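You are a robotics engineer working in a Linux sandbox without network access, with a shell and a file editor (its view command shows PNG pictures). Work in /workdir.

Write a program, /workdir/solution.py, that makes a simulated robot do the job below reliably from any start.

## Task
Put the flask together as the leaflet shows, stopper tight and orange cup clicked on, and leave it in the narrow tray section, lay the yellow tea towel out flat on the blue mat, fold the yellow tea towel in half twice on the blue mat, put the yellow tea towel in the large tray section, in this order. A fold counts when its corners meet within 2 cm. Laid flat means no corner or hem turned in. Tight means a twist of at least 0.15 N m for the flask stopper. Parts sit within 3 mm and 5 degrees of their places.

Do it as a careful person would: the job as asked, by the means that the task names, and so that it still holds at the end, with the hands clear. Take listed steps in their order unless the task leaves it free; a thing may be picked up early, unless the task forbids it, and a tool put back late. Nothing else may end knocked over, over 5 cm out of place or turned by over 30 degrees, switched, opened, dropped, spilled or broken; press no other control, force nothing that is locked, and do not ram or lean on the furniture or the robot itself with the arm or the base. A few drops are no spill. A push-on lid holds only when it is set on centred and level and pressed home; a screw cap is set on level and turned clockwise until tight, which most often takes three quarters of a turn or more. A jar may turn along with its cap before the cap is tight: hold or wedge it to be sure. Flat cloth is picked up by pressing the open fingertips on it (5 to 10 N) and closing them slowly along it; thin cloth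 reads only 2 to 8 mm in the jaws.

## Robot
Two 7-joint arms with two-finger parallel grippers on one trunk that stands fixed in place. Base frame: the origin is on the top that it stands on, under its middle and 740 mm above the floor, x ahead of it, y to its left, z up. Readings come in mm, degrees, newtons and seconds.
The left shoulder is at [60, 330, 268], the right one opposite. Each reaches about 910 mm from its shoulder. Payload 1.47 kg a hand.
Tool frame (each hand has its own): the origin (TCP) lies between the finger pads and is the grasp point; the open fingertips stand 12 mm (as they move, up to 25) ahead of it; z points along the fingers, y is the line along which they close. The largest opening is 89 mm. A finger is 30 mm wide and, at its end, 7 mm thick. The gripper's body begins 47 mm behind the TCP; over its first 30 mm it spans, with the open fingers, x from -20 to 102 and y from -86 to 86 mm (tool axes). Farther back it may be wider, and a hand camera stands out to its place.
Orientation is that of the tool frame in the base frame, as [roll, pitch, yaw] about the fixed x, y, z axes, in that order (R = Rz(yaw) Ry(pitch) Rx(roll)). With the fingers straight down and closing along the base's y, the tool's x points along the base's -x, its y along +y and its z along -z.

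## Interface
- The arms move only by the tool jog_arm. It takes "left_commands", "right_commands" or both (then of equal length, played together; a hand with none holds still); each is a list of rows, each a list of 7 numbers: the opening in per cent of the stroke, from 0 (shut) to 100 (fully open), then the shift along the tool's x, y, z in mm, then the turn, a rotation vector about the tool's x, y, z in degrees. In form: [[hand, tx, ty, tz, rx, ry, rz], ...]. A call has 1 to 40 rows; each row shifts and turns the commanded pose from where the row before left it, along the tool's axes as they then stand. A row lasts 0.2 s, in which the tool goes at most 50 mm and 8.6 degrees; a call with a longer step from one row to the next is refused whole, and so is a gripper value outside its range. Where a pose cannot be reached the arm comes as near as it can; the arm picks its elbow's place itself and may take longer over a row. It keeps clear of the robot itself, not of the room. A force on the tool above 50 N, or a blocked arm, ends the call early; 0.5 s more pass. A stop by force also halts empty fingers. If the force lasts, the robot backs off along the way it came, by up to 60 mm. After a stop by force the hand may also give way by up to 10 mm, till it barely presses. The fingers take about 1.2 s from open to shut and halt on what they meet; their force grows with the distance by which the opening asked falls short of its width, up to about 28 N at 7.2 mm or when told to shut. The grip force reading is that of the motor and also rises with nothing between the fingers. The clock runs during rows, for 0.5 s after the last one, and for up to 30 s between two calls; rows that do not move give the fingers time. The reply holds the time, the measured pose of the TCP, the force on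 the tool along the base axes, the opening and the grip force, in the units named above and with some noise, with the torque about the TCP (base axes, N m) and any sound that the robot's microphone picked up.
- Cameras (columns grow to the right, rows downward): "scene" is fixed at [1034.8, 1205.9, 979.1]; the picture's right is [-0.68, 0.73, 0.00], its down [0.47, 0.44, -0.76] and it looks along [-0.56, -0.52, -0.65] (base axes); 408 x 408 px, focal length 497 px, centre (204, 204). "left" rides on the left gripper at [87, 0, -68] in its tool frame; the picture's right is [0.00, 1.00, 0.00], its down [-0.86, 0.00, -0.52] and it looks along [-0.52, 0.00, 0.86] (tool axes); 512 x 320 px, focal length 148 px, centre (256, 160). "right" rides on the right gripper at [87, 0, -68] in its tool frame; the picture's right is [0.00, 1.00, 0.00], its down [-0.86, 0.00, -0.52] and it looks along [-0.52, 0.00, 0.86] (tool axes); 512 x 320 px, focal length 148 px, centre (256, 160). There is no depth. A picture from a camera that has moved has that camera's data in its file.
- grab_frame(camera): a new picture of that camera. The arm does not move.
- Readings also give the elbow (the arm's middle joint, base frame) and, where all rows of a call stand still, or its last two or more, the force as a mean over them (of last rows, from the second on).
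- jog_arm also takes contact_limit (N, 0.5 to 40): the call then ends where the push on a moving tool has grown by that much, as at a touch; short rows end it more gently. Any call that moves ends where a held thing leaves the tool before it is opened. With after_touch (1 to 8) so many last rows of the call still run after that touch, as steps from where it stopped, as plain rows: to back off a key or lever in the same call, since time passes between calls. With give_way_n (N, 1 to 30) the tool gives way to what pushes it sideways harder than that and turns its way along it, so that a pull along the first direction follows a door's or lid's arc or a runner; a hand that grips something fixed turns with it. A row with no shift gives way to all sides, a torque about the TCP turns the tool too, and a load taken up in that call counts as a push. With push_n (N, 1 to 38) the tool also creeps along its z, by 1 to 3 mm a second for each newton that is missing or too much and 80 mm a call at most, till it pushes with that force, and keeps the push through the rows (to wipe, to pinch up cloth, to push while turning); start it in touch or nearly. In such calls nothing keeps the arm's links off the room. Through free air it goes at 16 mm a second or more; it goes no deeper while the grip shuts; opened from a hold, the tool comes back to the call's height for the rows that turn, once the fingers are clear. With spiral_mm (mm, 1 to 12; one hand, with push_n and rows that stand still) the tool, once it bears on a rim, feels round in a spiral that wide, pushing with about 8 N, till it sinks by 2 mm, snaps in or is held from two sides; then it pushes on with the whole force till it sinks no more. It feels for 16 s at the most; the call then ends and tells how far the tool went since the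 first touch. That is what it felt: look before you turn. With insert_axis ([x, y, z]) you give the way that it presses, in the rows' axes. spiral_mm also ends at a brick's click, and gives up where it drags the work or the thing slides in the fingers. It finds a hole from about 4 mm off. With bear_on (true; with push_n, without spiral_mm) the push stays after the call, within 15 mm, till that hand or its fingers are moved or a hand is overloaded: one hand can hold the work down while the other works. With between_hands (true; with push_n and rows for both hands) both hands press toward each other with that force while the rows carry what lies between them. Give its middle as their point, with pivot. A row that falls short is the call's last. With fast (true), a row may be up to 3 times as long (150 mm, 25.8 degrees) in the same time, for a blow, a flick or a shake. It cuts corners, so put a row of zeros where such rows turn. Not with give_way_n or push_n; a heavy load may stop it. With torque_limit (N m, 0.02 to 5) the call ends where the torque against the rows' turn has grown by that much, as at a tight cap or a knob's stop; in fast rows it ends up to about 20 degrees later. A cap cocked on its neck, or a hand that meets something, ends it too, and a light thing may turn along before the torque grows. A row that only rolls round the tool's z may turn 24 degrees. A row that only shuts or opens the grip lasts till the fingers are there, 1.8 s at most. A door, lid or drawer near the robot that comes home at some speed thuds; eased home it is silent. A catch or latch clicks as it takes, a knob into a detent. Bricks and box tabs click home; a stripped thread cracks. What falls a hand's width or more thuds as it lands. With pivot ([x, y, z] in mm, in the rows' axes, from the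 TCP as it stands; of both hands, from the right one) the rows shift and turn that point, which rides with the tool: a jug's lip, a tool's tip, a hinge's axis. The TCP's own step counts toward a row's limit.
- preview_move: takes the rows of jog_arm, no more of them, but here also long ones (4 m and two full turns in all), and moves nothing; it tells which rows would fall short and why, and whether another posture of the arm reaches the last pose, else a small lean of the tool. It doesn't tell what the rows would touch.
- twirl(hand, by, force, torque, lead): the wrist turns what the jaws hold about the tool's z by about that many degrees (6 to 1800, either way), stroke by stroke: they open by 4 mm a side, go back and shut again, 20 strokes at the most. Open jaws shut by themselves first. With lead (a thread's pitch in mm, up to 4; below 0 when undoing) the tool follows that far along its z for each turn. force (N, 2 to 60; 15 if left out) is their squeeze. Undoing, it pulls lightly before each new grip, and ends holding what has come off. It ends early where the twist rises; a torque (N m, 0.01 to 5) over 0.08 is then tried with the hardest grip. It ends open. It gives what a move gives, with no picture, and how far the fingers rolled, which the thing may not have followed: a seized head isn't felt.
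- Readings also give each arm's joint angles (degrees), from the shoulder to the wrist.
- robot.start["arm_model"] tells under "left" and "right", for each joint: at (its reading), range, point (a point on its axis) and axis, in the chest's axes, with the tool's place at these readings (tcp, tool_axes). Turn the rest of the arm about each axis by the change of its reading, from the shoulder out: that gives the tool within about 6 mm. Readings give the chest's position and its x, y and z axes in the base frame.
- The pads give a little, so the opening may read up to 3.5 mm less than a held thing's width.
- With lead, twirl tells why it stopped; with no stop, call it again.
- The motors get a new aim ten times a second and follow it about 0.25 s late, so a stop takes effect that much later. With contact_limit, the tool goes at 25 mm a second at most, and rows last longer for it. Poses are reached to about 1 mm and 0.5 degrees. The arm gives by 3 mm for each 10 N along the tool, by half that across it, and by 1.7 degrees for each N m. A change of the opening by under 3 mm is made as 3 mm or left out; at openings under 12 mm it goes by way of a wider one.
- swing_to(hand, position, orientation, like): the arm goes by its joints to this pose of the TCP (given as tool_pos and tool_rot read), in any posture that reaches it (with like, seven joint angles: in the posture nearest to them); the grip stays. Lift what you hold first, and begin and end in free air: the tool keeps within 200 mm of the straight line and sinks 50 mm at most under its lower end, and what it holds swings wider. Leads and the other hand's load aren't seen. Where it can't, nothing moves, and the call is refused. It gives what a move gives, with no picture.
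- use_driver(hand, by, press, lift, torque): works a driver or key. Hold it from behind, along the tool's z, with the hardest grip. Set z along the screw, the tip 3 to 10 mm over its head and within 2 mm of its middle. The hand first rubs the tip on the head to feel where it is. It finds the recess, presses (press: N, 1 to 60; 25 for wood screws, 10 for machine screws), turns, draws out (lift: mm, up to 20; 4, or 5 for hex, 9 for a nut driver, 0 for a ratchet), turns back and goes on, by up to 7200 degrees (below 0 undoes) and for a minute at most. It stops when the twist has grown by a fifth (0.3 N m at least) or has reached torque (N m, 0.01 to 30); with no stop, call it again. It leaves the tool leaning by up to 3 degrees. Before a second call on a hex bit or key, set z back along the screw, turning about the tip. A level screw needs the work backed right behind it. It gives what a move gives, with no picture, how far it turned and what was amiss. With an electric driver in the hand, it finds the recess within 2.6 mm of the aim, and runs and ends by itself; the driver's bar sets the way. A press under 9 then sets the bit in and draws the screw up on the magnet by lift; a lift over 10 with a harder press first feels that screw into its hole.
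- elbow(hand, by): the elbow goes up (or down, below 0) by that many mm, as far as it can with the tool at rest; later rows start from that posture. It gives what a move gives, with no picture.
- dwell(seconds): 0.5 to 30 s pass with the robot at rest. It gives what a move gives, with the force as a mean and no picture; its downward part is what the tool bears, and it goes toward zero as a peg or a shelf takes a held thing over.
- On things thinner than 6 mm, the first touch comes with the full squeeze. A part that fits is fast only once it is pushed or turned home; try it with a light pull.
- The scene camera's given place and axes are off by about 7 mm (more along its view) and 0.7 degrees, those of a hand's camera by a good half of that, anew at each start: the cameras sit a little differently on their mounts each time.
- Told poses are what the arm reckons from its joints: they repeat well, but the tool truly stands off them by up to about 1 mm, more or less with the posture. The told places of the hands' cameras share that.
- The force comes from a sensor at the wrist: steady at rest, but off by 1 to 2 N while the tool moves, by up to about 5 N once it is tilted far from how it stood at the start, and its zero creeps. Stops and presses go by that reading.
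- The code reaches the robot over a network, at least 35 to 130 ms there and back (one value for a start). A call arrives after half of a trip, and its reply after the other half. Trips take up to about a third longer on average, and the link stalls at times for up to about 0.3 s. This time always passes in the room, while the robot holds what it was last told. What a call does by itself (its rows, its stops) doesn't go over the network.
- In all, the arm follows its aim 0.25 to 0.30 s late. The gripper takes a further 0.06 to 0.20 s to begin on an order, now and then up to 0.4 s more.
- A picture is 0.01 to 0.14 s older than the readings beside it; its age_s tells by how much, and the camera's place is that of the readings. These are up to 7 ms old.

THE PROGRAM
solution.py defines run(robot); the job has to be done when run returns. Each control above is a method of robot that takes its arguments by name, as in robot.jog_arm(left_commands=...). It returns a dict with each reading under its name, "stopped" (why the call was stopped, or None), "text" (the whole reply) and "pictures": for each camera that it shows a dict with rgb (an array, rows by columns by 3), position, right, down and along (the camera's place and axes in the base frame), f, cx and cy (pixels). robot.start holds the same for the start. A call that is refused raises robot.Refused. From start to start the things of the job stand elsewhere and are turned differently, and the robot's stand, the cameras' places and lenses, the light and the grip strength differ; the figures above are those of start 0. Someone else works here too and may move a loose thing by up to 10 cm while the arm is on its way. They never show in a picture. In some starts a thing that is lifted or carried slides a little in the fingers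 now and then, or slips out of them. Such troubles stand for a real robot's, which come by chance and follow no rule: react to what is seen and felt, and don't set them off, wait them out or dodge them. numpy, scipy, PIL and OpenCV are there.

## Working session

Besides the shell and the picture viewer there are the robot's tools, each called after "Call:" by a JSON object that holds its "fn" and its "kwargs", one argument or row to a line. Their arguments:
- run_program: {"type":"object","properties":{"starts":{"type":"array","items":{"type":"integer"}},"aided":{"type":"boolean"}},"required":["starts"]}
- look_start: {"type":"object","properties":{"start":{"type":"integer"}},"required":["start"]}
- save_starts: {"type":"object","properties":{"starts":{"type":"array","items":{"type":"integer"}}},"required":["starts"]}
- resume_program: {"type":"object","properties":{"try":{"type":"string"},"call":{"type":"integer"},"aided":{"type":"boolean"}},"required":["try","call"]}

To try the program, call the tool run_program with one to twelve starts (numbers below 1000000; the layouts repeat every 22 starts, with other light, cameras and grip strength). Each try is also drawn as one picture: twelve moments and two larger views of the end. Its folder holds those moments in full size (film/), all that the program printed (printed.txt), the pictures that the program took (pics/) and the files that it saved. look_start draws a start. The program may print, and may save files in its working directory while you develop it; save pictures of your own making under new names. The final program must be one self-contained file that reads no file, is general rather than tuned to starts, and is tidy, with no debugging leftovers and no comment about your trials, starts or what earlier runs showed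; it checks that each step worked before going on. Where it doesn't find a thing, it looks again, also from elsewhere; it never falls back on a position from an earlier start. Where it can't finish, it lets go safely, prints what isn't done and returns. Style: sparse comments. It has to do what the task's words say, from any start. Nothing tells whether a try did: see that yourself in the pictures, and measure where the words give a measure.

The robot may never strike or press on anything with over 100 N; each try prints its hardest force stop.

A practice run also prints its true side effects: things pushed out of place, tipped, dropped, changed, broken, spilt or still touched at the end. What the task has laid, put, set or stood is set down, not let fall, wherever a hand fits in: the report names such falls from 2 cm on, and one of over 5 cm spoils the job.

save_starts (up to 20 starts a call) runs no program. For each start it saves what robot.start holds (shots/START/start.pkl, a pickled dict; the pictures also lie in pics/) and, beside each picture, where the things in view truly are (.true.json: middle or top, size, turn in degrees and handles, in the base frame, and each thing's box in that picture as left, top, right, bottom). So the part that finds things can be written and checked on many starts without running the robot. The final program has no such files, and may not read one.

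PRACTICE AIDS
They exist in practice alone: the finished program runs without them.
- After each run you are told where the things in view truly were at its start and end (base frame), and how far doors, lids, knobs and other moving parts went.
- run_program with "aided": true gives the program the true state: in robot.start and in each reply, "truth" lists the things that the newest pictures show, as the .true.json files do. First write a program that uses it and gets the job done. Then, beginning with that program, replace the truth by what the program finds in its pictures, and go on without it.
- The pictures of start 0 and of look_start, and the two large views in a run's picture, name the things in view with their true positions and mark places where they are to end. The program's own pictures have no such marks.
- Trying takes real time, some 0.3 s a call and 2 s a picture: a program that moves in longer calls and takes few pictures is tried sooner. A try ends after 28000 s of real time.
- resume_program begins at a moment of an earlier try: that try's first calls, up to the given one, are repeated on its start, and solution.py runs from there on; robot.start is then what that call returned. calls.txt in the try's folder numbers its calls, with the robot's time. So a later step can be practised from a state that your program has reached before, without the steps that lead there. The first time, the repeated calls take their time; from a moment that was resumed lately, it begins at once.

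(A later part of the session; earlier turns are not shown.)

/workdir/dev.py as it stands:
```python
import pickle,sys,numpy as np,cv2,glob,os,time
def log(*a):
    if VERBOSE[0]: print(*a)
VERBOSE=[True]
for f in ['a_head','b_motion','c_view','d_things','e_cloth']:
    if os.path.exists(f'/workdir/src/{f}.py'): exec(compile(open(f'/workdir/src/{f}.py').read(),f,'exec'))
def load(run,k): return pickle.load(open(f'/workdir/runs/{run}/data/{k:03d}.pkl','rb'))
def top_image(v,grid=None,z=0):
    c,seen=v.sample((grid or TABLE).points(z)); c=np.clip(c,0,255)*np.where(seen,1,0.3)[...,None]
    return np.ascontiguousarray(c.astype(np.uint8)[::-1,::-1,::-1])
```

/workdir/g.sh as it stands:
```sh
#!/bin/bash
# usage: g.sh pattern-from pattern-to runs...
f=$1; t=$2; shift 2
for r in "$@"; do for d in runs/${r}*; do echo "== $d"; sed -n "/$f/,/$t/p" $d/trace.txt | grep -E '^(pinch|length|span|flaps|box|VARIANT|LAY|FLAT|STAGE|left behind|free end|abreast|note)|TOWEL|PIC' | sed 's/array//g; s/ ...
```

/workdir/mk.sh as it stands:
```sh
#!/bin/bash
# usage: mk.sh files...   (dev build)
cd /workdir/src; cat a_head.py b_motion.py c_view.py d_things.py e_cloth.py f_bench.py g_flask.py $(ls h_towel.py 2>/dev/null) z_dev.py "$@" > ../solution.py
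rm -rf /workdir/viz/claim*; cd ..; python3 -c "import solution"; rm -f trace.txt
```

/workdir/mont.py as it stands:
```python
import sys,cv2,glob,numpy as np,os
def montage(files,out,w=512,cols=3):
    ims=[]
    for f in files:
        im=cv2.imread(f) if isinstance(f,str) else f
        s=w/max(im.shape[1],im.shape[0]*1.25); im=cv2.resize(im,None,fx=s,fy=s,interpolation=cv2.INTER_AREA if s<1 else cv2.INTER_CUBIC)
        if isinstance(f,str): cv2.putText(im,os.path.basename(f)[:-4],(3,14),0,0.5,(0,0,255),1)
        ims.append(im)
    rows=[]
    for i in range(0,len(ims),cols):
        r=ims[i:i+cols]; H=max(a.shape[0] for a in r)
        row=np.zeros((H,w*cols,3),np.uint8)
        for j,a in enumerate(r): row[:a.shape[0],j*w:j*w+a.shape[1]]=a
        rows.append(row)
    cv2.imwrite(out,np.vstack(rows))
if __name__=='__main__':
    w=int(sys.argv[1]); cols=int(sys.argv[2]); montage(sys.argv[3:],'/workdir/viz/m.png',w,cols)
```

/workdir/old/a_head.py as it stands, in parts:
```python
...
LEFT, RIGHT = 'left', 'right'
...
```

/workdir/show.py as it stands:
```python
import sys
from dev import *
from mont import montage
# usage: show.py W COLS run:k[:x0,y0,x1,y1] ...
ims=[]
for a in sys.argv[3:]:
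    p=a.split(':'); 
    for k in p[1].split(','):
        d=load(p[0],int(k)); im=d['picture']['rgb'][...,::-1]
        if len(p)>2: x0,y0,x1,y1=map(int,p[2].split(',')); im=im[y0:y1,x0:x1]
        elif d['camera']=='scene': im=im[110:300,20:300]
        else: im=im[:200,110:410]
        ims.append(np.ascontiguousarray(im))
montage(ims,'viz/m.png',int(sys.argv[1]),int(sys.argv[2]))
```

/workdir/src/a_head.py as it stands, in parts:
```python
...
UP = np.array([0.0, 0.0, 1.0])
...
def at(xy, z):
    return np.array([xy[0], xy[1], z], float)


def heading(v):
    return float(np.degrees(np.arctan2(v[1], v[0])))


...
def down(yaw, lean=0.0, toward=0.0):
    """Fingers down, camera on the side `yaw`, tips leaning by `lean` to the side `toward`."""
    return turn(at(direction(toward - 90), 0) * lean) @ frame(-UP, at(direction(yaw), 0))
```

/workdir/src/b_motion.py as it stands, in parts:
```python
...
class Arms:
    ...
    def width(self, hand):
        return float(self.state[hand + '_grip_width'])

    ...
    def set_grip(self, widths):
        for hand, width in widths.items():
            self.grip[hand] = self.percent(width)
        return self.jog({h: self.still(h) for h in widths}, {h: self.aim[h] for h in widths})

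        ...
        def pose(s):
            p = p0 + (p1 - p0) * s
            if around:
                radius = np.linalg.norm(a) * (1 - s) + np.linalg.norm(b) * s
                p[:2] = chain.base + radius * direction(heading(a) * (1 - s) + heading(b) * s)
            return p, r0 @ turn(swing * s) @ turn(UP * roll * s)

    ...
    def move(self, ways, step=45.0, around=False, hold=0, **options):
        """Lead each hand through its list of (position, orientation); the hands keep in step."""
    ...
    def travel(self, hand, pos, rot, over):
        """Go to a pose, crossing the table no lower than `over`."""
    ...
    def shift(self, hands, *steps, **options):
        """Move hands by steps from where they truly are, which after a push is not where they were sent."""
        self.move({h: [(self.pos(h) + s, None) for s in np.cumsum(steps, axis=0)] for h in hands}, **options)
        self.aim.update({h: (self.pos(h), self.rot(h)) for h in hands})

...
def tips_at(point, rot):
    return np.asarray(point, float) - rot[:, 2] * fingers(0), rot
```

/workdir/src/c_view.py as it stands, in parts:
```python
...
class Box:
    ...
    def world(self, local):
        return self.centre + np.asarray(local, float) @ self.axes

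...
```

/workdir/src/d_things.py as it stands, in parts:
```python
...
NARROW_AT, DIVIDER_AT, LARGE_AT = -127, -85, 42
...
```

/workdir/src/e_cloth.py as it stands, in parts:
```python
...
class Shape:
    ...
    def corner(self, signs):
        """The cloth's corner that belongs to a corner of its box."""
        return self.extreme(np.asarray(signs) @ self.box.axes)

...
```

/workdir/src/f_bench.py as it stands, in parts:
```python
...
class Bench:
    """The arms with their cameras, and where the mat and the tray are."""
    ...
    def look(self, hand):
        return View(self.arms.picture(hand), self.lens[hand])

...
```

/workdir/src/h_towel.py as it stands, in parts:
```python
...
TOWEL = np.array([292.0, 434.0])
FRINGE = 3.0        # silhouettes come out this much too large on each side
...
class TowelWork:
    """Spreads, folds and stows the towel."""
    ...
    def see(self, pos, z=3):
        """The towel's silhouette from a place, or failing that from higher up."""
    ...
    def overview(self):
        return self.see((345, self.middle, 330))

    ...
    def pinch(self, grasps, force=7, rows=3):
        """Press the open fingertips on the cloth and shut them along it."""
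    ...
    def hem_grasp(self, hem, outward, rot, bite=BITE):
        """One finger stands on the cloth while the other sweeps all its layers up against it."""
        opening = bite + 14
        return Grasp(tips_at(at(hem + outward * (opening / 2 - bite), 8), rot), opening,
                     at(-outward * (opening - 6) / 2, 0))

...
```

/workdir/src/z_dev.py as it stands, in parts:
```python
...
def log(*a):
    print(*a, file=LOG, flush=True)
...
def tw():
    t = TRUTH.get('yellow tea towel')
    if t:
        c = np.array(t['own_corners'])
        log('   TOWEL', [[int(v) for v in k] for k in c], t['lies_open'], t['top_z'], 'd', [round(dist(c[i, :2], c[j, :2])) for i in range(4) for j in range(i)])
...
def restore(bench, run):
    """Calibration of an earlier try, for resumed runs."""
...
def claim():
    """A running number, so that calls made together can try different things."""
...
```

```bash
cd /workdir && python3 show.py 420 4 035_start18:33,40,45,50 035_start13:32,39 035_start17:33,40
```

```text
(no output)
```

View /workdir/viz/m.png

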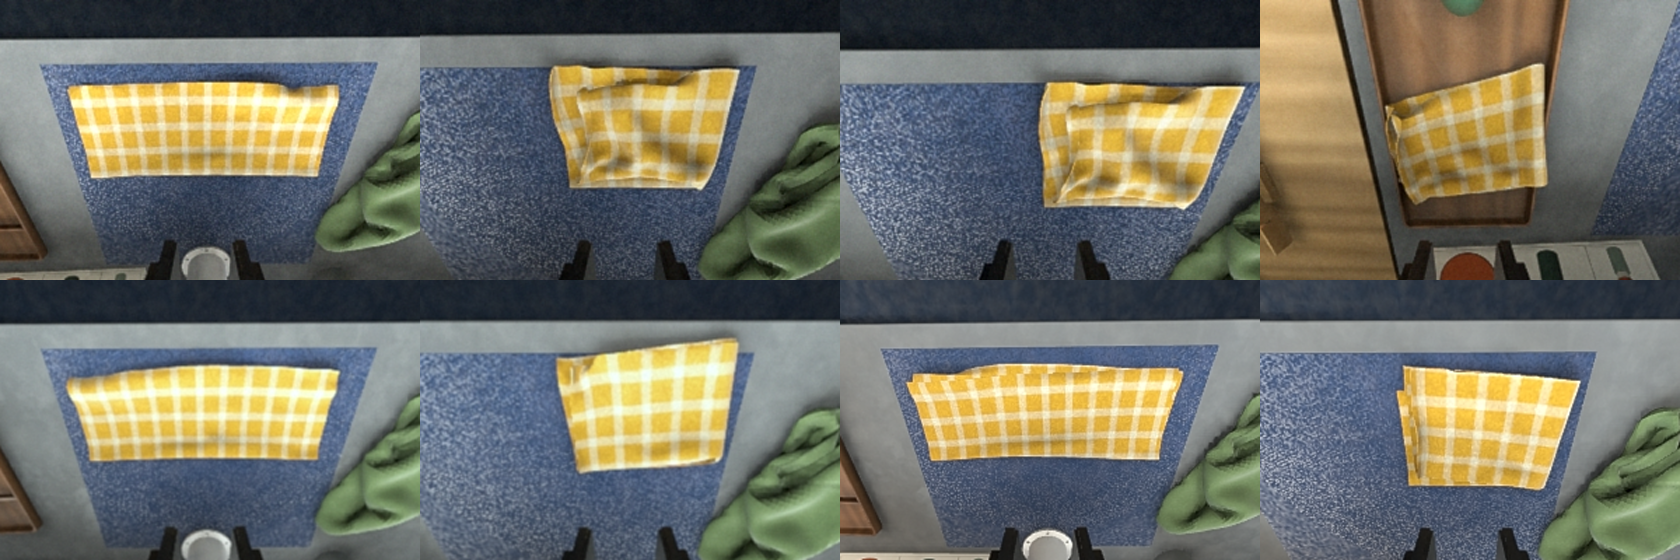

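```bash
cd /workdir && for s in 12 21; do ./g.sh 'STAGE spread' XXX 035_start$s | grep -E '^(==|LAY|box|P)' | awk '/^LAY/{printf "%s ", $0; next} /^P/{sub(/ d .*/,""); printf "%s ", $0; next} {print}' | sed 's/TOWEL//' | head -14; done
```

```text
== runs/035_start12
P33  358 311 2 261 276 2 333 340 49 401 507 2 0.28 56.0 box 310 376 192 268 0 0.31 28 61 45 7
P34  374 290 2 255 288 12 343 501 4 489 544 1 0.31 61.0 box 358 419 154 358 -28 0.33 31 40 31 19
P35  235 467 16 282 430 15 362 241 2 405 260 11 0.31 54.0 box 285 404 132 377 29 0.34 11 39 6 27
P36  333 260 10 373 187 2 332 463 7 255 519 2 0.3 49.0 box 266 361 160 410 8 0.35 47 21 12 63
P37  370 359 26 250 483 26 359 205 22 403 185 13 0.35 44.0 box 272 343 191 416 34 0.39 75 100 33 28
P38  339 163 9 488 135 1 321 365 12 188 534 13 0.39 34.0 box 310 315 168 508 44 0.42 60 105 48 10
P39  429 203 7 200 56 2 381 421 4 211 562 1 0.56 26.0 box 302 308 252 508 0 0.62 14 16 102 133
LAY 1 P40  503 76 -28 245 83 8 269 519 2 508 501 -41 0.87 17.0 box 379 294 274 446 -2 0.90 6 14 4 22
LAY -1 P41  451 67 2 156 75 7 160 497 14 452 504 2 0.98 17.0 box 303 285 310 442 0 1.04 7 4 7 7
LAY 1 P42  517 75 -27 246 68 8 243 505 3 513 500 -24 0.92 10.0 box 376 284 281 446 -1 0.95 6 5 9 8
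LAY -1 P43  418 52 7 165 72 2 169 499 2 451 484 2 0.91 29.0 box 298 276 292 450 -3 0.99 6 20 15 10
LAY 1 P44  514 74 -25 247 59 6 232 492 2 510 497 -15 0.93 8.0 box 372 278 288 448 0 0.97 13 8 13 6
LAY -1 P45  436 58 8 150 70 7 165 495 2 453 491 2 0.98 17.0 box 298 277 307 446 -2 1.03 9 25 9 8
== runs/035_start21
P34  332 346 2 266 285 2 205 333 10 284 527 2 0.3 55.0 box 295 395 206 267 -34 0.32 48 11 39 79
P35  408 255 2 369 178 2 315 389 7 263 581 4 0.41 31.0 box 286 389 169 448 31 0.46 7 72 32 17
P36  391 508 2 243 543 7 398 250 2 372 195 2 0.48 43.0 box 298 395 214 441 8 0.53 23 33 50 77
P37  394 206 6 368 235 3 336 534 8 278 496 39 0.37 42.0 box 286 396 159 421 13 0.41 55 19 11 50
P38  224 530 54 289 381 4 395 179 11 296 211 2 0.35 54.0 box 282 371 165 451 35 0.37 44 86 37 12
P39  417 165 2 305 287 16 181 590 28 257 413 2 0.42 28.0 box 309 390 148 497 27 0.44 47 27 35 45
P40  209 95 2 388 275 2 228 611 13 403 442 5 0.5 31.0 box 299 358 205 530 -1 0.53 8 7 120 125
LAY 1 P41  547 134 -20 275 137 24 247 560 2 511 540 -27 0.88 24.0 box 381 349 283 446 4 0.90 12 21 6 27
LAY -1 P42  437 103 9 158 132 14 176 552 2 450 537 6 0.93 17.0 box 304 330 288 452 -2 0.97 15 8 5 13
LAY 1 P43  513 124 -25 251 126 13 247 560 2 519 546 -22 0.92 13.0 box 375 341 276 448 0 0.94 7 11 8 16
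LAY -1 P44  453 121 9 170 126 13 178 554 2 444 553 15 0.95 17.0 box 312 339 292 446 0 0.99 13 8 6 11
LAY 1 P45  515 119 -25 250 119 13 244 554 2 519 543 -22 0.93 13.0 box 376 336 276 448 0 0.95 4 6 10 14
LAY -1 P46  454 116 10 170 121 12 177 549 2 444 549 14 0.96 17.0 box 311 335 294 446 0 1.00 14 8 6 11
```

```bash
cd /workdir && python3 show.py 560 3 035_start21:43,44,46:130,20,390,200 035_start12:41,43,45:130,20,390,200
```

```text
(no output)
```

View /workdir/viz/m.png

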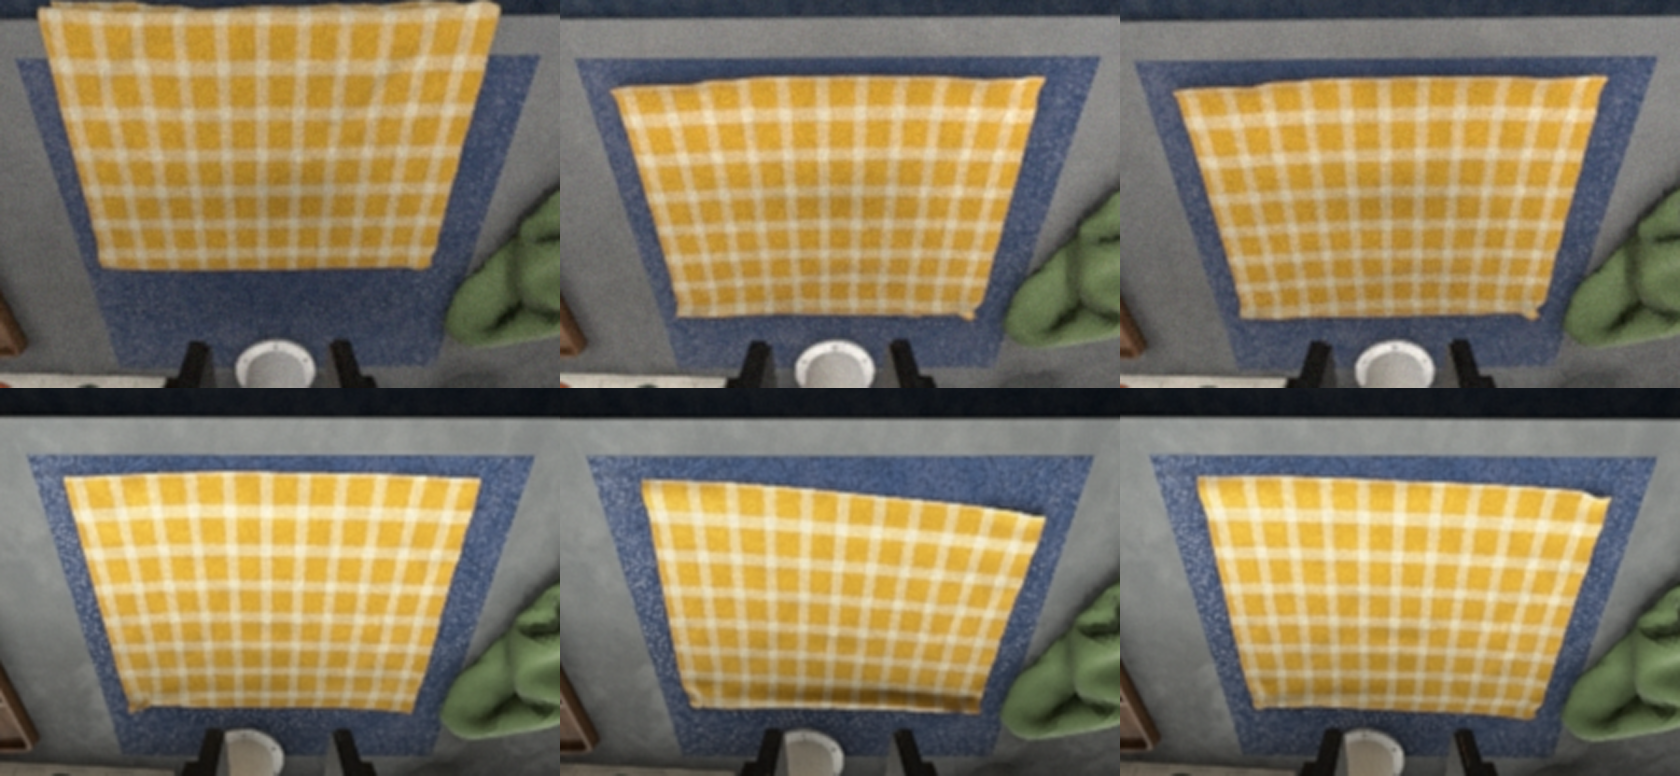

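```bash
cd /workdir && python3 -c "
from dev import *
for r,k in (('035_start21',44),('035_start18',50)):
    d=load(r,k); print(d['truth']['yellow tea towel'])
print([ (n,list(t.keys())) for n,t in d['truth'].items() if 'tray' in n or 'goal' in n])
print([t for n,t in d['truth'].items() if 'tray' in n or 'goal' in n])
"; cat dev.py
```

```text
{'name': 'yellow tea towel', 'centre': [310.0, 337.0, 4.0], 'corners': [[453.0, 121.0, 9.0], [444.0, 553.0, 15.0], [178.0, 554.0, 16.0], [170.0, 126.0, 13.0]], 'top_z': 17.0, 'own_corners': [[453.0, 121.0, 9.0], [170.0, 126.0, 13.0], [178.0, 554.0, 2.0], [444.0, 553.0, 15.0]], 'lies_open': 0.95}
{'name': 'yellow tea towel', 'centre': [234.0, 824.0, 19.0], 'corners': [[321.0, 734.0, 8.0], [281.0, 931.0, 21.0], [146.0, 907.0, 35.0], [181.0, 707.0, 36.0]], 'top_z': 48.0, 'own_corners': [[275.0, 929.0, 7.0], [273.0, 931.0, 8.0], [279.0, 919.0, 30.0], [270.0, 924.0, 32.0]], 'lies_open': 0.24}
[('narrow tray section', ['name', 'top', 'size', 'yaw']), ('large tray section', ['name', 'top', 'size', 'yaw']), ('picnic tray', ['name', 'centre', 'size', 'yaw', 'tilt', 'foot_top_z'])]
[{'name': 'narrow tray section', 'top': [142.0, 826.0, 6.0], 'size': [208.0, 78.0], 'yaw': 91.0}, {'name': 'large tray section', 'top': [311.0, 829.0, 6.0], 'size': [208.0, 248.0], 'yaw': 91.0}, {'name': 'picnic tray', 'centre': [269.0, 828.0, 14.0], 'size': [220.0, 345.0, 28.0], 'yaw': 91.0, 'tilt': 0, 'foot_top_z': [0.0, 28.0]}]
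import pickle,sys,numpy as np,cv2,glob,os,time
def log(*a):
    if VERBOSE[0]: print(*a)
VERBOSE=[True]
for f in ['a_head','b_motion','c_view','d_things','e_cloth']:
    if os.path.exists(f'/workdir/src/{f}.py'): exec(compile(open(f'/workdir/src/{f}.py').read(),f,'exec'))
def load(run,k): return pickle.load(open(f'/workdir/runs/{run}/data/{k:03d}.pkl','rb'))
def top_image(v,grid=None,z=0):
    c,seen=v.sample((grid or TABLE).points(z)); c=np.clip(c,0,255)*np.where(seen,1,0.3)[...,None]
    return np.ascontiguousarray(c.astype(np.uint8)[::-1,::-1,::-1])
```

```bash
cd /workdir && tail -3 runs/036_start2/calls.txt | cut -c1-150
cat > src/x2.py <<'E'

def run(robot):
    bench = Bench(robot); arms = bench.arms
    restore(bench, '011_start2')
    v = claim()
    off, bite = [(0, 44), (20, 44)][v]
    work = TowelWork(bench)
    whole = work.overview()
    target = (whole.corner((-1, 1)) + whole.corner((1, 1))) / 2
    end = whole.box.corner((0, -1))
    shape = work.see((end[0] - 20, end[1] + 20, 210), 6)
    along = whole.box.axes[1]
    across = whole.box.axes[0]
    hem = (shape.corner((-1, -1)) + shape.corner((1, -1))) / 2 + along * FRINGE + across * off
    target = target - along * FRINGE + across * off
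    rot = down(whole.box.yaw, 5, heading(along))
    grasp = work.hem_grasp(hem, -along, rot, bite)
    arms.travel(LEFT, grasp.pose[0] + UP * 50, grasp.pose[1], over=110)
    work.pinch({LEFT: grasp}, 8, rows=6)
    def snap():
        bench.look(LEFT); tw(); bench.look('scene')
    def lead(marks, step=25):
        arms.move({LEFT: [tips_at(at(target + along * s, z), down(whole.box.yaw, lean, heading(along))) for s, z, lean in marks]}, step, hold=1)
    snap()
    lead([(-340, 90, 0), (-230, 170, 0)]); snap()
    lead([(-125, 110, 0)]); snap()
    lead([(-70, 55, 0), (-bite + 3, 16, 0)], 20); snap()
    arms.set_grip({LEFT: 36}); snap()
    lead([(-25, 20, 0), (18, 20, 0)], 10)
    arms.shift([LEFT], (0, 10, 30), (0, -20, 60), step=25)
    work.see((360, target[1] - 100, 240), 10)
E
./mk.sh x2.py
```

```text
101 193.3 s swing_to
102 195.1 s swing_to
103 195.2 s grab_frame
```

Call:
{"fn": "resume_program", "kwargs": {
  "try": "036_start2",
  "call": 103,
  "aided": true
}}

```text
start 2: the program ran to its end; ended at 226 s after 28 calls; force stops 0; side effects: none; picture: runs/039_start2/film.png
truly, at the start (base frame, mm): narrow tray section top [130.0, 823.0, 6.0], turned 86.0 degrees; flask body middle [106.0, 649.0, 68.0], turned -89.0 degrees; tea strainer middle [500.0, 694.0, 21.0], turned 52.0 degrees; white cup middle [308.0, 642.0, 20.0], turned 81.0 degrees; flask stopper middle [429.0, 644.0, 16.0], turned 40.0 degrees; orange cup middle [199.0, 641.0, 26.0], turned -113.0 degrees; yellow tea towel middle [230.0, 400.0, 20.0], its own corners [[256.0, 375.0, 2.0], [186.0, 320.0, 2.0], [237.0, 408.0, 27.0], [278.0, 554.0, 2.0]], 26% lying open; blue mat top [267.0, 327.0, 1.0], turned 90.0 degrees; large tray section top [299.0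, 812.0, 6.0], turned 86.0 degrees; flask leaflet middle [-73.0, 646.0, 133.0], turned 91.0 degrees; picnic tray middle [257.0, 815.0, 14.0], turned 86.0 degrees; green shorts middle [281.0, -72.0, 30.0], its own corners (two of the hem, then the upper outer ends) [[232.0, -30.0, 1.0], [252.0, -138.0, 1.0], [270.0, -158.0, 35.0], [178.0, -68.0, 2.0]], the middle of its top edge [308.0, -154.0, 49.0], 23% lying open
truly, at the end (base frame, mm): narrow tray section top [130.0, 823.0, 6.0], turned 86.0 degrees; flask body middle [106.0, 649.0, 68.0], turned -89.0 degrees; tea strainer middle [500.0, 694.0, 21.0], turned 52.0 degrees; white cup middle [308.0, 642.0, 20.0], turned 81.0 degrees; flask stopper middle [429.0, 644.0, 16.0], turned 40.0 degrees; orange cup middle [199.0, 641.0, 26.0], turned -113.0 degrees; yellow tea towel middle [374.0, 449.0, 5.0], its own corners [[444.0, 554.0, 11.0], [438.0, 547.0, 21.0], [438.0, 555.0, 7.0], [442.0, 553.0, 9.0]], 26% lying open; blue mat top [267.0, 327.0, 1.0], turned 90.0 degrees; large tray section top [299.0, 812.0, 6.0], turned 86.0 degrees; green shorts middle [281.0, -72.0, 30.0], its own corners (two of the hem, then the upper outer ends) [[232.0, -30.0, 1.0], [252.0, -138.0, 1.0], [270.0, -158.0, 35.0], [178.0, -68.0, 2.0]], the middle of its top edge [308.0, -154.0, 49.0], 23% lying open; folded beige shorts middle [286.0, -433.0, 24.0], turned 91.0 degrees; picnic tray middle [257.0, 815.0, 14.0], turned 86.0 degrees; folded blue shorts middle [294.0, -430.0, 8.0], turned 89.0 degrees
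```

```bash
cd /workdir && ./g.sh VARIANT XXX 039_start2; python3 show.py 420 4 039_start2:3,4,5,6,7,8,9,10,11,12,13
```

```text
== runs/039_start2
VARIANT 0 04:56:20
P1 TOWEL 444 120 7 438 118 2 438 555 8 442 553 10 0.5 15.0 d 6 435 437 433 435 4
box 369 336 158 452 0 0.54 1 3 10 8
P2 TOWEL 444 120 7 438 118 2 438 555 8 442 553 10 0.5 15.0 d 6 435 437 433 435 4
box 370 341 158 449 0 0.52 2 3 5 23
pinch L 366 164 23 6.5 'c1@85'
P3 TOWEL 434 141 47 426 135 29 438 555 8 442 553 10 0.48 47.0 d 10 414 420 412 418 4
P4P5 TOWEL 437 306 193 429 298 177 438 555 8 442 553 10 0.3 193.0 d 11 249 257 247 255 4
P6P7 TOWEL 439 413 134 430 404 119 438 555 8 442 553 10 0.27 134.0 d 13 142 151 140 149 4
P8P9 TOWEL 440 499 37 433 493 20 438 555 8 442 553 11 0.26 38.0 d 9 56 62 54 61 4
P10P11 TOWEL 441 551 22 436 541 27 438 555 7 442 553 11 0.26 27.0 d 11 5 14 2 13 4
P12P13 TOWEL 444 554 11 438 547 21 438 555 7 442 553 9 0.26 23.0 d 9 6 8 2 7 4
box 371 446 153 222 1 0.25 8 3 6 6
```

View /workdir/viz/m.png

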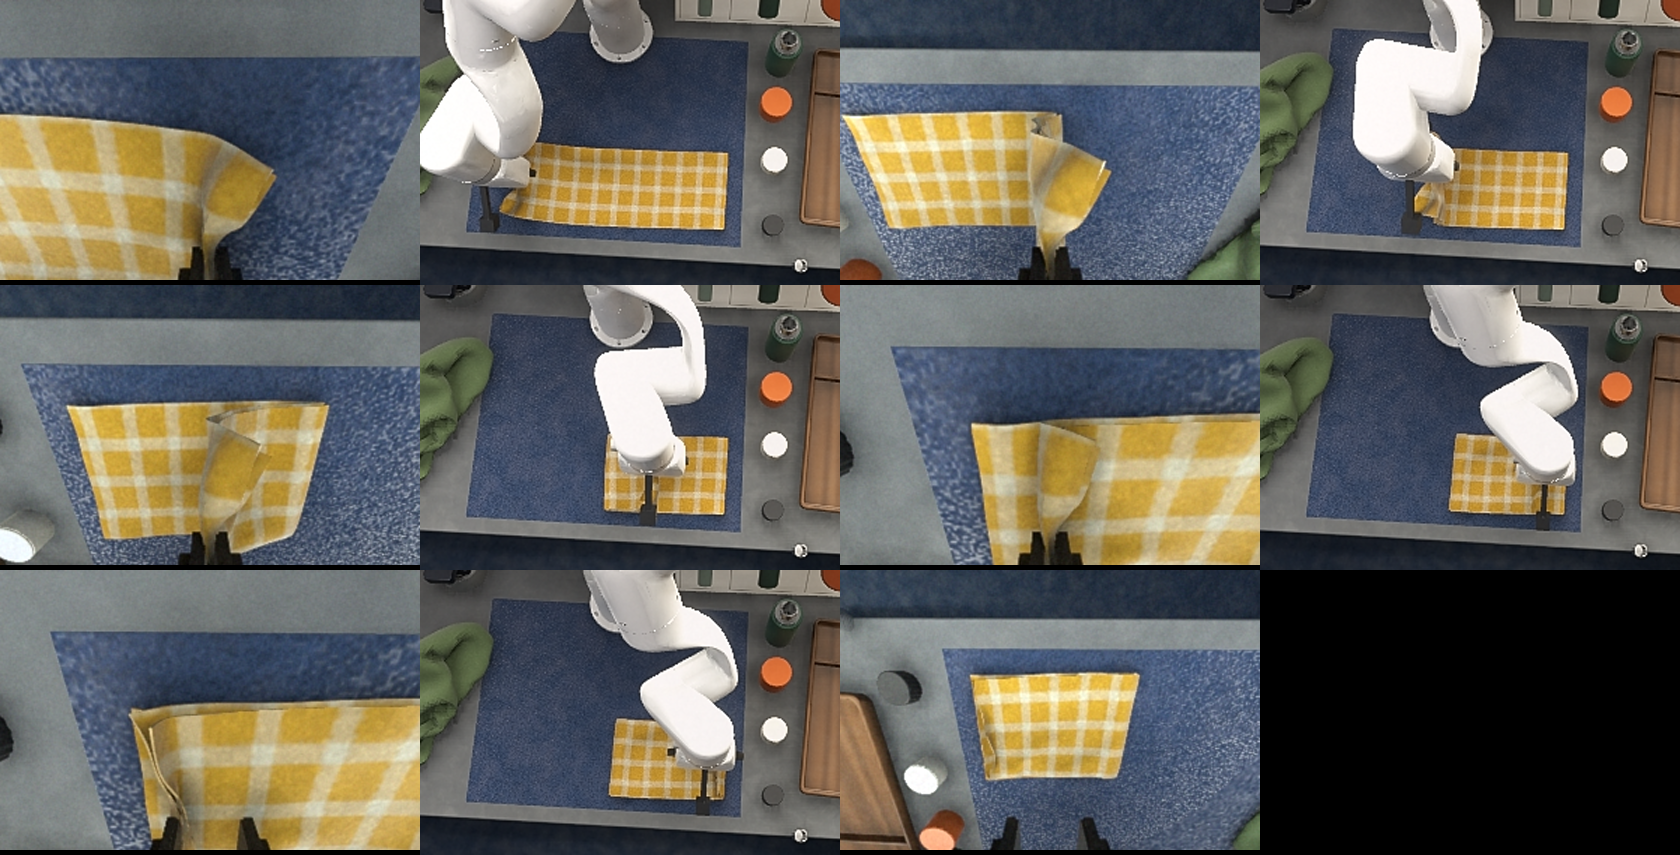

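```bash
cd /workdir && tail -1 runs/039_start2/calls.txt | cut -c1-150
cat > src/x3.py <<'E'

def run(robot):
    bench = Bench(robot); arms = bench.arms
    restore(bench, '011_start2')
    v = claim()
    work = TowelWork(bench)
    tray = bench.tray
    shape = work.see((350, 520, 210), 10)
    along = shape.box.axes[1]
    hem = (shape.corner((-1, 1)) + shape.corner((1, 1))) / 2 - along * FRINGE
    bite = 50
    rot = down(shape.box.yaw, -7, heading(along))
    grasp = work.hem_grasp(hem, along, rot, bite)
    arms.travel(LEFT, grasp.pose[0] + UP * 50, grasp.pose[1], over=110)
    work.pinch({LEFT: grasp}, 8, rows=6)
    def snap():
        bench.look(LEFT); tw(); bench.look('scene')
    rot = down(shape.box.yaw)
    arms.move({LEFT: [tips_at(at(hem - along * 140, 115), rot)]}, 25, hold=1); snap()
    arms.move({LEFT: [tips_at(at(hem - along * 190, 190), rot), tips_at(at(hem - along * 190, 250), rot)]}, 25, hold=1); snap()
    rot = down(tray.yaw - 90)
    def lead(marks, step=25):
        arms.move({LEFT: [tips_at(at(tray.world((u, 0)), z), rot) for u, z in marks]}, step, hold=1)
    lead([(-10, 250)], 30); snap()
    lead([(-55, 235), (-55, 190)]); snap()
    lead([(-30, 160), (60, 70)], 20); snap()
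    lead([(105, 24)], 15); snap()
    arms.set_grip({LEFT: 36}); snap()
    lead([(120, 30), (140, 34), (140, 80)], 10)
    work.see(at(tray.world((LARGE_AT, 0)) - (20, 0), 260), 15)
E
./mk.sh x3.py
```

```text
131 225.8 s grab_frame
```

Call:
{"fn": "resume_program", "kwargs": {
  "try": "039_start2",
  "call": 131,
  "aided": true
}}

```text
start 2: the program ran to its end; ended at 260 s after 34 calls; force stops 0; side effects: none; picture: runs/040_start2/film.png
truly, at the start (base frame, mm): narrow tray section top [130.0, 823.0, 6.0], turned 86.0 degrees; flask body middle [106.0, 649.0, 68.0], turned -89.0 degrees; tea strainer middle [500.0, 694.0, 21.0], turned 52.0 degrees; white cup middle [308.0, 642.0, 20.0], turned 81.0 degrees; flask stopper middle [429.0, 644.0, 16.0], turned 40.0 degrees; orange cup middle [199.0, 641.0, 26.0], turned -113.0 degrees; yellow tea towel middle [230.0, 400.0, 20.0], its own corners [[256.0, 375.0, 2.0], [186.0, 320.0, 2.0], [237.0, 408.0, 27.0], [278.0, 554.0, 2.0]], 26% lying open; blue mat top [267.0, 327.0, 1.0], turned 90.0 degrees; large tray section top [299.0, 812.0, 6.0], turned 86.0 degrees; flask leaflet middle [-73.0, 646.0, 133.0], turned 91.0 degrees; picnic tray middle [257.0, 815.0, 14.0], turned 86.0 degrees; green shorts middle [281.0, -72.0, 30.0], its own corners (two of the hem, then the upper outer ends) [[232.0, -30.0, 1.0], [252.0, -138.0, 1.0], [270.0, -158.0, 35.0], [178.0, -68.0, 2.0]], the middle of its top edge [308.0, -154.0, 49.0], 23% lying open
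truly, at the end (base frame, mm): narrow tray section top [130.0, 823.0, 6.0], turned 86.0 degrees; flask body middle [106.0, 649.0, 68.0], turned -89.0 degrees; tea strainer middle [500.0, 694.0, 21.0], turned 52.0 degrees; white cup middle [308.0, 642.0, 20.0], turned 81.0 degrees; flask stopper middle [429.0, 644.0, 16.0], turned 40.0 degrees; orange cup middle [199.0, 641.0, 26.0], turned -113.0 degrees; yellow tea towel middle [317.0, 749.0, 26.0], its own corners [[364.0, 763.0, 7.0], [376.0, 744.0, 47.0], [357.0, 584.0, 2.0], [404.0, 654.0, 1.0]], 25% lying open; blue mat top [267.0, 327.0, 1.0], turned 90.0 degrees; large tray section top [299.0, 812.0, 6.0], turned 86.0 degrees; picnic tray middle [257.0, 815.0, 14.0], turned 86.0 degrees; green shorts middle [281.0, -72.0, 30.0], its own corners (two of the hem, then the upper outer ends) [[232.0, -30.0, 1.0], [252.0, -138.0, 1.0], [270.0, -158.0, 35.0], [178.0, -68.0, 2.0]], the middle of its top edge [308.0, -154.0, 49.0], 23% lying open; flask leaflet middle [-73.0, 646.0, 133.0], turned 91.0 degrees; folded beige shorts middle [286.0, -433.0, 24.0], turned 91.0 degrees; long divider middle [172.0, 1161.0, 27.0], turned 180.0 degrees; folded blue shorts middle [294.0, -430.0, 8.0], turned 89.0 degrees
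```

```bash
cd /workdir && ./g.sh VARIANT XXX 040_start2; python3 show.py 420 4 040_start2:1,2,3,4,5,6,7,9,16; grep -A12 'PIC 1 ' runs/040_start2/trace.txt | cut -c1-200 | tail -9
```

```text
== runs/040_start2
VARIANT 0 05:02:26
P1 TOWEL 444 554 11 438 547 21 438 555 7 442 553 9 0.26 23.0 d 9 6 8 2 7 4
box 371 447 152 219 1 0.25 8 4 4 5
pinch L 368 501 24 12.4 'c1@83'
P2 TOWEL 439 430 140 440 401 144 426 444 124 433 438 134 0.12 146.0 d 29 19 45 10 38 9
P3P4 TOWEL 437 385 275 440 364 278 424 396 260 432 389 271 0.05 281.0 d 21 17 36 6 26 11
P5P6 TOWEL 266 748 259 202 776 271 363 584 2 403 653 1 0.16 280.0 d 70 191 251 167 236 80
P7P8 TOWEL 217 748 202 166 764 210 358 584 2 404 654 1 0.19 219.0 d 53 216 263 209 262 84
P9P10 TOWEL 322 752 53 294 749 100 358 584 2 404 654 1 0.2 100.0 d 28 172 177 128 145 84
P11P12 TOWEL 364 764 7 371 747 57 357 584 2 404 654 1 0.23 67.0 d 18 180 164 117 99 84
P13P14 TOWEL 364 764 7 373 743 50 357 584 2 404 654 1 0.24 65.0 d 23 180 160 117 94 84
P15P16 TOWEL 364 763 7 376 744 47 357 584 2 404 654 1 0.25 65.0 d 22 179 161 116 94 84
box 319 730 182 297 11 0.26 61 53 60 13
  [4|229.1|117] jog_arm  L p[368.2,533.7,82.4] r[173,0,0] F[0.0,0.2,0.0] M0.0 w35.5 g0 q[-30,-2,-6,145,8,41,-42] 
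  [5|230.4|119] jog_arm  L p[368.4,534.3,52.8] r[173,0,0] F[0.1,0.2,0.0] M-0.01 w63.6 g0 q[-30,3,-6,146,10,36,-44] 
  [6|231.8|120] jog_arm {'contact_limit': 4} L p[368.2,533.8,32.2] r[173,0,0] F[0.4,0.4,0.0] M-0.01 w63.6 g0 q[-30,7,-6,146,12,32,-45] 
  [7|233.4|124] jog_arm {'push_n': 8} L p[368.4,534.9,23.9] r[174,0,1] F[-2.6,2.1,7.1] M0.04 w64.4 g2 q[-29,8,-6,146,12,30,-45] 
  [8|236.2|145] jog_arm {'push_n': 8} L p[369.8,506.9,27.5] r[173,0,1] F[-1.3,4.2,7.9] M-0.02 w12.8 g26 q[-28,5,-4,149,13,29,-42] 
  [9|237.6|155] jog_arm  L p[368.4,503.9,49.3] r[173,0,0] F[0.3,0.0,-0.3] M-0.02 w12.4 g25 q[-27,1,-4,149,11,34,-40] 
pinch [('left', array([368., 501.,  24.]), 12.4, 'c1@83')]
  [10|239.6|167] jog_arm  L p[369.7,408.8,140.2] r[180,0,1] F[0.2,0.3,-0.4] M0.01 w12.4 g25 q[-21,-22,6,154,4,48,-17] 
  PIC 2 left call 11
```

View /workdir/viz/m.png

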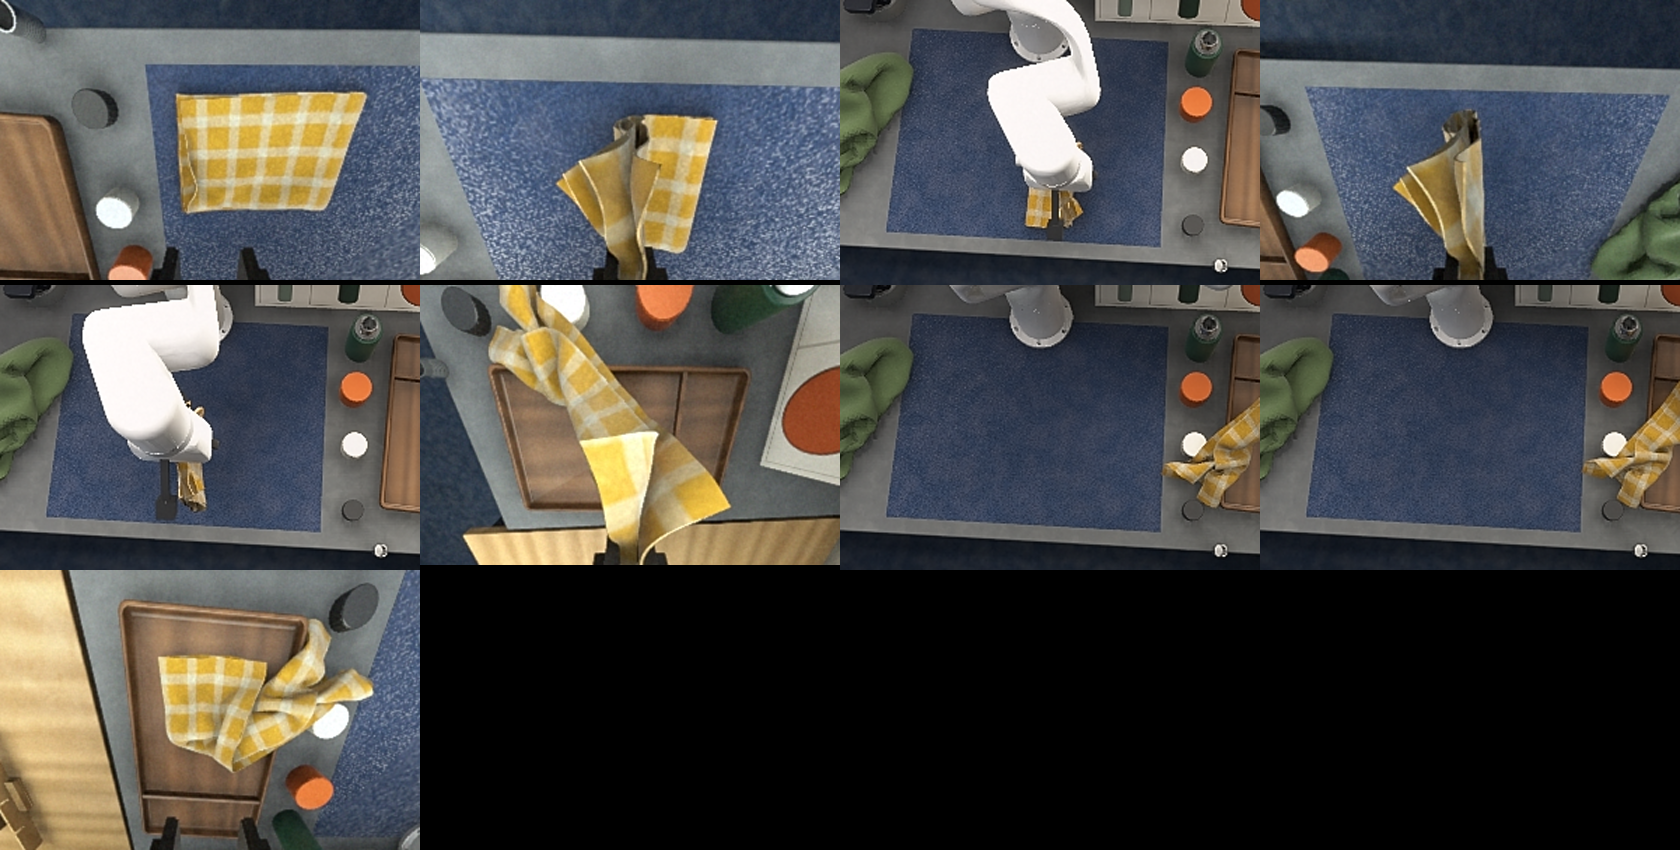

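```bash
cd /workdir && grep -oE '^  \[[0-9]+\|[0-9.]+|w[0-9.]+ g[0-9]+' runs/040_start2/trace.txt | paste - - | sed -n 8,16p | tr '\n' ';'
cat > src/x3.py <<'E'

def run(robot):
    bench = Bench(robot); arms = bench.arms
    restore(bench, '011_start2')
    v = claim()
    work = TowelWork(bench)
    for bite in [(72, 72, 62), (62, 62, 72)][v]:
        log('VARIANT bite', bite)
        shape = work.see((350, 500, 210), 10)
        if shape.area > 0.3 * TOWEL.prod() or abs(shape.box.size[1] - 220) > 25: return
        along = shape.box.axes[1]
        hem = (shape.corner((-1, 1)) + shape.corner((1, 1))) / 2 - along * FRINGE
        rot = down(shape.box.yaw, -6, heading(along))
        grasp = work.hem_grasp(hem, along, rot, bite)
        arms.travel(LEFT, grasp.pose[0] + UP * 50, grasp.pose[1], over=110)
        work.pinch({LEFT: grasp}, 8, rows=6)
        def snap():
            bench.look(LEFT); tw(); log('note', arms.width(LEFT))
        rot = down(0)
        def lead(marks, step=25):
            arms.move({LEFT: [tips_at(at(hem - along * s, z), rot) for s, z in marks]}, step, hold=1)
        lead([(140, 100), (190, 170), (190, 230)]); snap()
        arms.move({LEFT: [tips_at((380, 520, 230), down(-45)), tips_at((370, 330, 230), rot)]}, 30, hold=5); snap()
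        hem, along = np.array([370, 540]), np.array([0, 1])
        L = 220 - bite
        lead([(215, L + 12), (190, L - 15), (bite + 50, 62), (bite, 18)], 20)
        arms.set_grip({LEFT: 40}); snap()
        lead([(bite - 12, 24), (-5, 24), (-5, 80)], 12)
    work.see((350, 500, 210), 10)
E
./mk.sh x3.py
```

```text
  [9|237.6	w12.4 g25;  [10|239.6	w12.4 g25;  [13|241.9	w12.4 g25;  [16|246.1	w12.1 g23;  [19|247.8	w12.1 g23;  [22|250.6	w12.1 g23;  [25|252.5	w12.1 g24;  [28|253.8	w36.0 g0;  [31|256.8	w36.0 g0;
```

Call:
{"fn": "resume_program", "kwargs": {
  "try": "039_start2",
  "call": 131,
  "aided": true
}}

```text
start 2: the program ran to its end; ended at 315 s after 56 calls; force stops 0; side effects: none; picture: runs/041_start2/film.png
truly, at the start (base frame, mm): narrow tray section top [130.0, 823.0, 6.0], turned 86.0 degrees; flask body middle [106.0, 649.0, 68.0], turned -89.0 degrees; tea strainer middle [500.0, 694.0, 21.0], turned 52.0 degrees; white cup middle [308.0, 642.0, 20.0], turned 81.0 degrees; flask stopper middle [429.0, 644.0, 16.0], turned 40.0 degrees; orange cup middle [199.0, 641.0, 26.0], turned -113.0 degrees; yellow tea towel middle [230.0, 400.0, 20.0], its own corners [[256.0, 375.0, 2.0], [186.0, 320.0, 2.0], [237.0, 408.0, 27.0], [278.0, 554.0, 2.0]], 26% lying open; blue mat top [267.0, 327.0, 1.0], turned 90.0 degrees; large tray section top [299.0, 812.0, 6.0], turned 86.0 degrees; flask leaflet middle [-73.0, 646.0, 133.0], turned 91.0 degrees; picnic tray middle [257.0, 815.0, 14.0], turned 86.0 degrees; green shorts middle [281.0, -72.0, 30.0], its own corners (two of the hem, then the upper outer ends) [[232.0, -30.0, 1.0], [252.0, -138.0, 1.0], [270.0, -158.0, 35.0], [178.0, -68.0, 2.0]], the middle of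 its top edge [308.0, -154.0, 49.0], 23% lying open
truly, at the end (base frame, mm): narrow tray section top [130.0, 823.0, 6.0], turned 86.0 degrees; flask body middle [106.0, 649.0, 68.0], turned -89.0 degrees; tea strainer middle [500.0, 694.0, 21.0], turned 52.0 degrees; white cup middle [308.0, 642.0, 20.0], turned 81.0 degrees; flask stopper middle [429.0, 644.0, 16.0], turned 40.0 degrees; orange cup middle [199.0, 641.0, 26.0], turned -113.0 degrees; yellow tea towel middle [366.0, 448.0, 10.0], its own corners [[431.0, 530.0, 2.0], [432.0, 533.0, 2.0], [435.0, 518.0, 3.0], [431.0, 516.0, 5.0]], 23% lying open; blue mat top [267.0, 327.0, 1.0], turned 90.0 degrees; large tray section top [299.0, 812.0, 6.0], turned 86.0 degrees; green shorts middle [281.0, -72.0, 30.0], its own corners (two of the hem, then the upper outer ends) [[232.0, -30.0, 1.0], [252.0, -138.0, 1.0], [270.0, -158.0, 35.0], [178.0, -68.0, 2.0]], the middle of its top edge [308.0, -154.0, 49.0], 23% lying open; picnic tray middle [257.0, 815.0, 14.0], turned 86.0 degrees; folded beige shorts middle [286.0, -433.0, 24.0], turned 91.0 degrees; folded blue shorts middle [294.0, -430.0, 8.0], turned 89.0 degrees
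```

```bash
cd /workdir && ./g.sh VARIANT XXX 041_start2 | awk '/^note/{printf "   w=%s\n", $2; next} /TOWEL/{printf "%s", $0; if ($0 ~ /^P(1|5|9|13) /) print ""; next} {print}'; python3 show.py 420 4 041_start2:2,3,4,5,6,7,8,9,10,11,12,13
```

```text
== runs/041_start2
VARIANT 0 05:06:49
VARIANT bite 72
P1 TOWEL 444 554 11 438 547 21 438 555 7 442 553 9 0.26 23.0 d 9 6 8 2 7 4
box 369 447 154 218 0 0.25 10 3 3 4
pinch L 370 481 25 7.1 'c1@94'
P2 TOWEL 416 389 234 412 391 245 419 391 226 426 392 233 0.07 281.0 d 4 4 7 10 14 7   w=7.1
P3 TOWEL 413 357 232 411 360 243 417 363 225 424 364 230 0.07 281.0 d 4 7 7 13 14 7   w=7.1
P4 TOWEL 413 507 2 412 511 23 434 503 2 435 505 3 0.21 68.0 d 4 21 23 22 24 2   w=40.0
VARIANT bite 72
P5 TOWEL 420 521 2 440 517 3 440 503 2 442 504 3 0.24 29.0 d 20 27 14 28 13 2
box 366 428 151 215 -3 0.23 5 12 11 16
pinch L 372 453 24 7.7 'c0@83'
P6 TOWEL 407 369 240 407 367 255 414 361 228 420 362 236 0.07 271.0 d 2 11 9 15 14 6   w=7.7
P7 TOWEL 409 367 238 408 365 252 417 358 227 423 360 237 0.07 271.0 d 2 12 11 16 16 6   w=7.7
P8 TOWEL 424 506 15 419 506 26 432 498 2 433 502 7 0.22 45.0 d 5 11 15 10 15 4   w=39.6
VARIANT bite 62
P9 TOWEL 431 514 2 435 517 2 433 499 2 436 500 4 0.24 33.0 d 5 15 18 15 17 3
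box 362 431 158 217 -3 0.24 5 16 9 19
pinch L 371 464 24 9.2 'c2@71'
P10 TOWEL 417 361 228 419 366 234 420 348 232 420 348 236 0.07 271.0 d 5 13 18 13 18 0   w=9.2
P11 TOWEL 420 358 227 425 361 232 426 347 230 424 346 234 0.08 270.0 d 6 13 14 13 15 2   w=9.2
P12 TOWEL 427 517 14 431 515 20 432 511 16 426 507 18 0.2 49.0 d 4 8 4 10 9 7   w=40.5
P13 TOWEL 431 530 2 432 533 2 435 518 3 431 516 5 0.23 35.0 d 3 13 15 14 17 4
box 362 450 156 216 0 0.23 6 17 7 21
```

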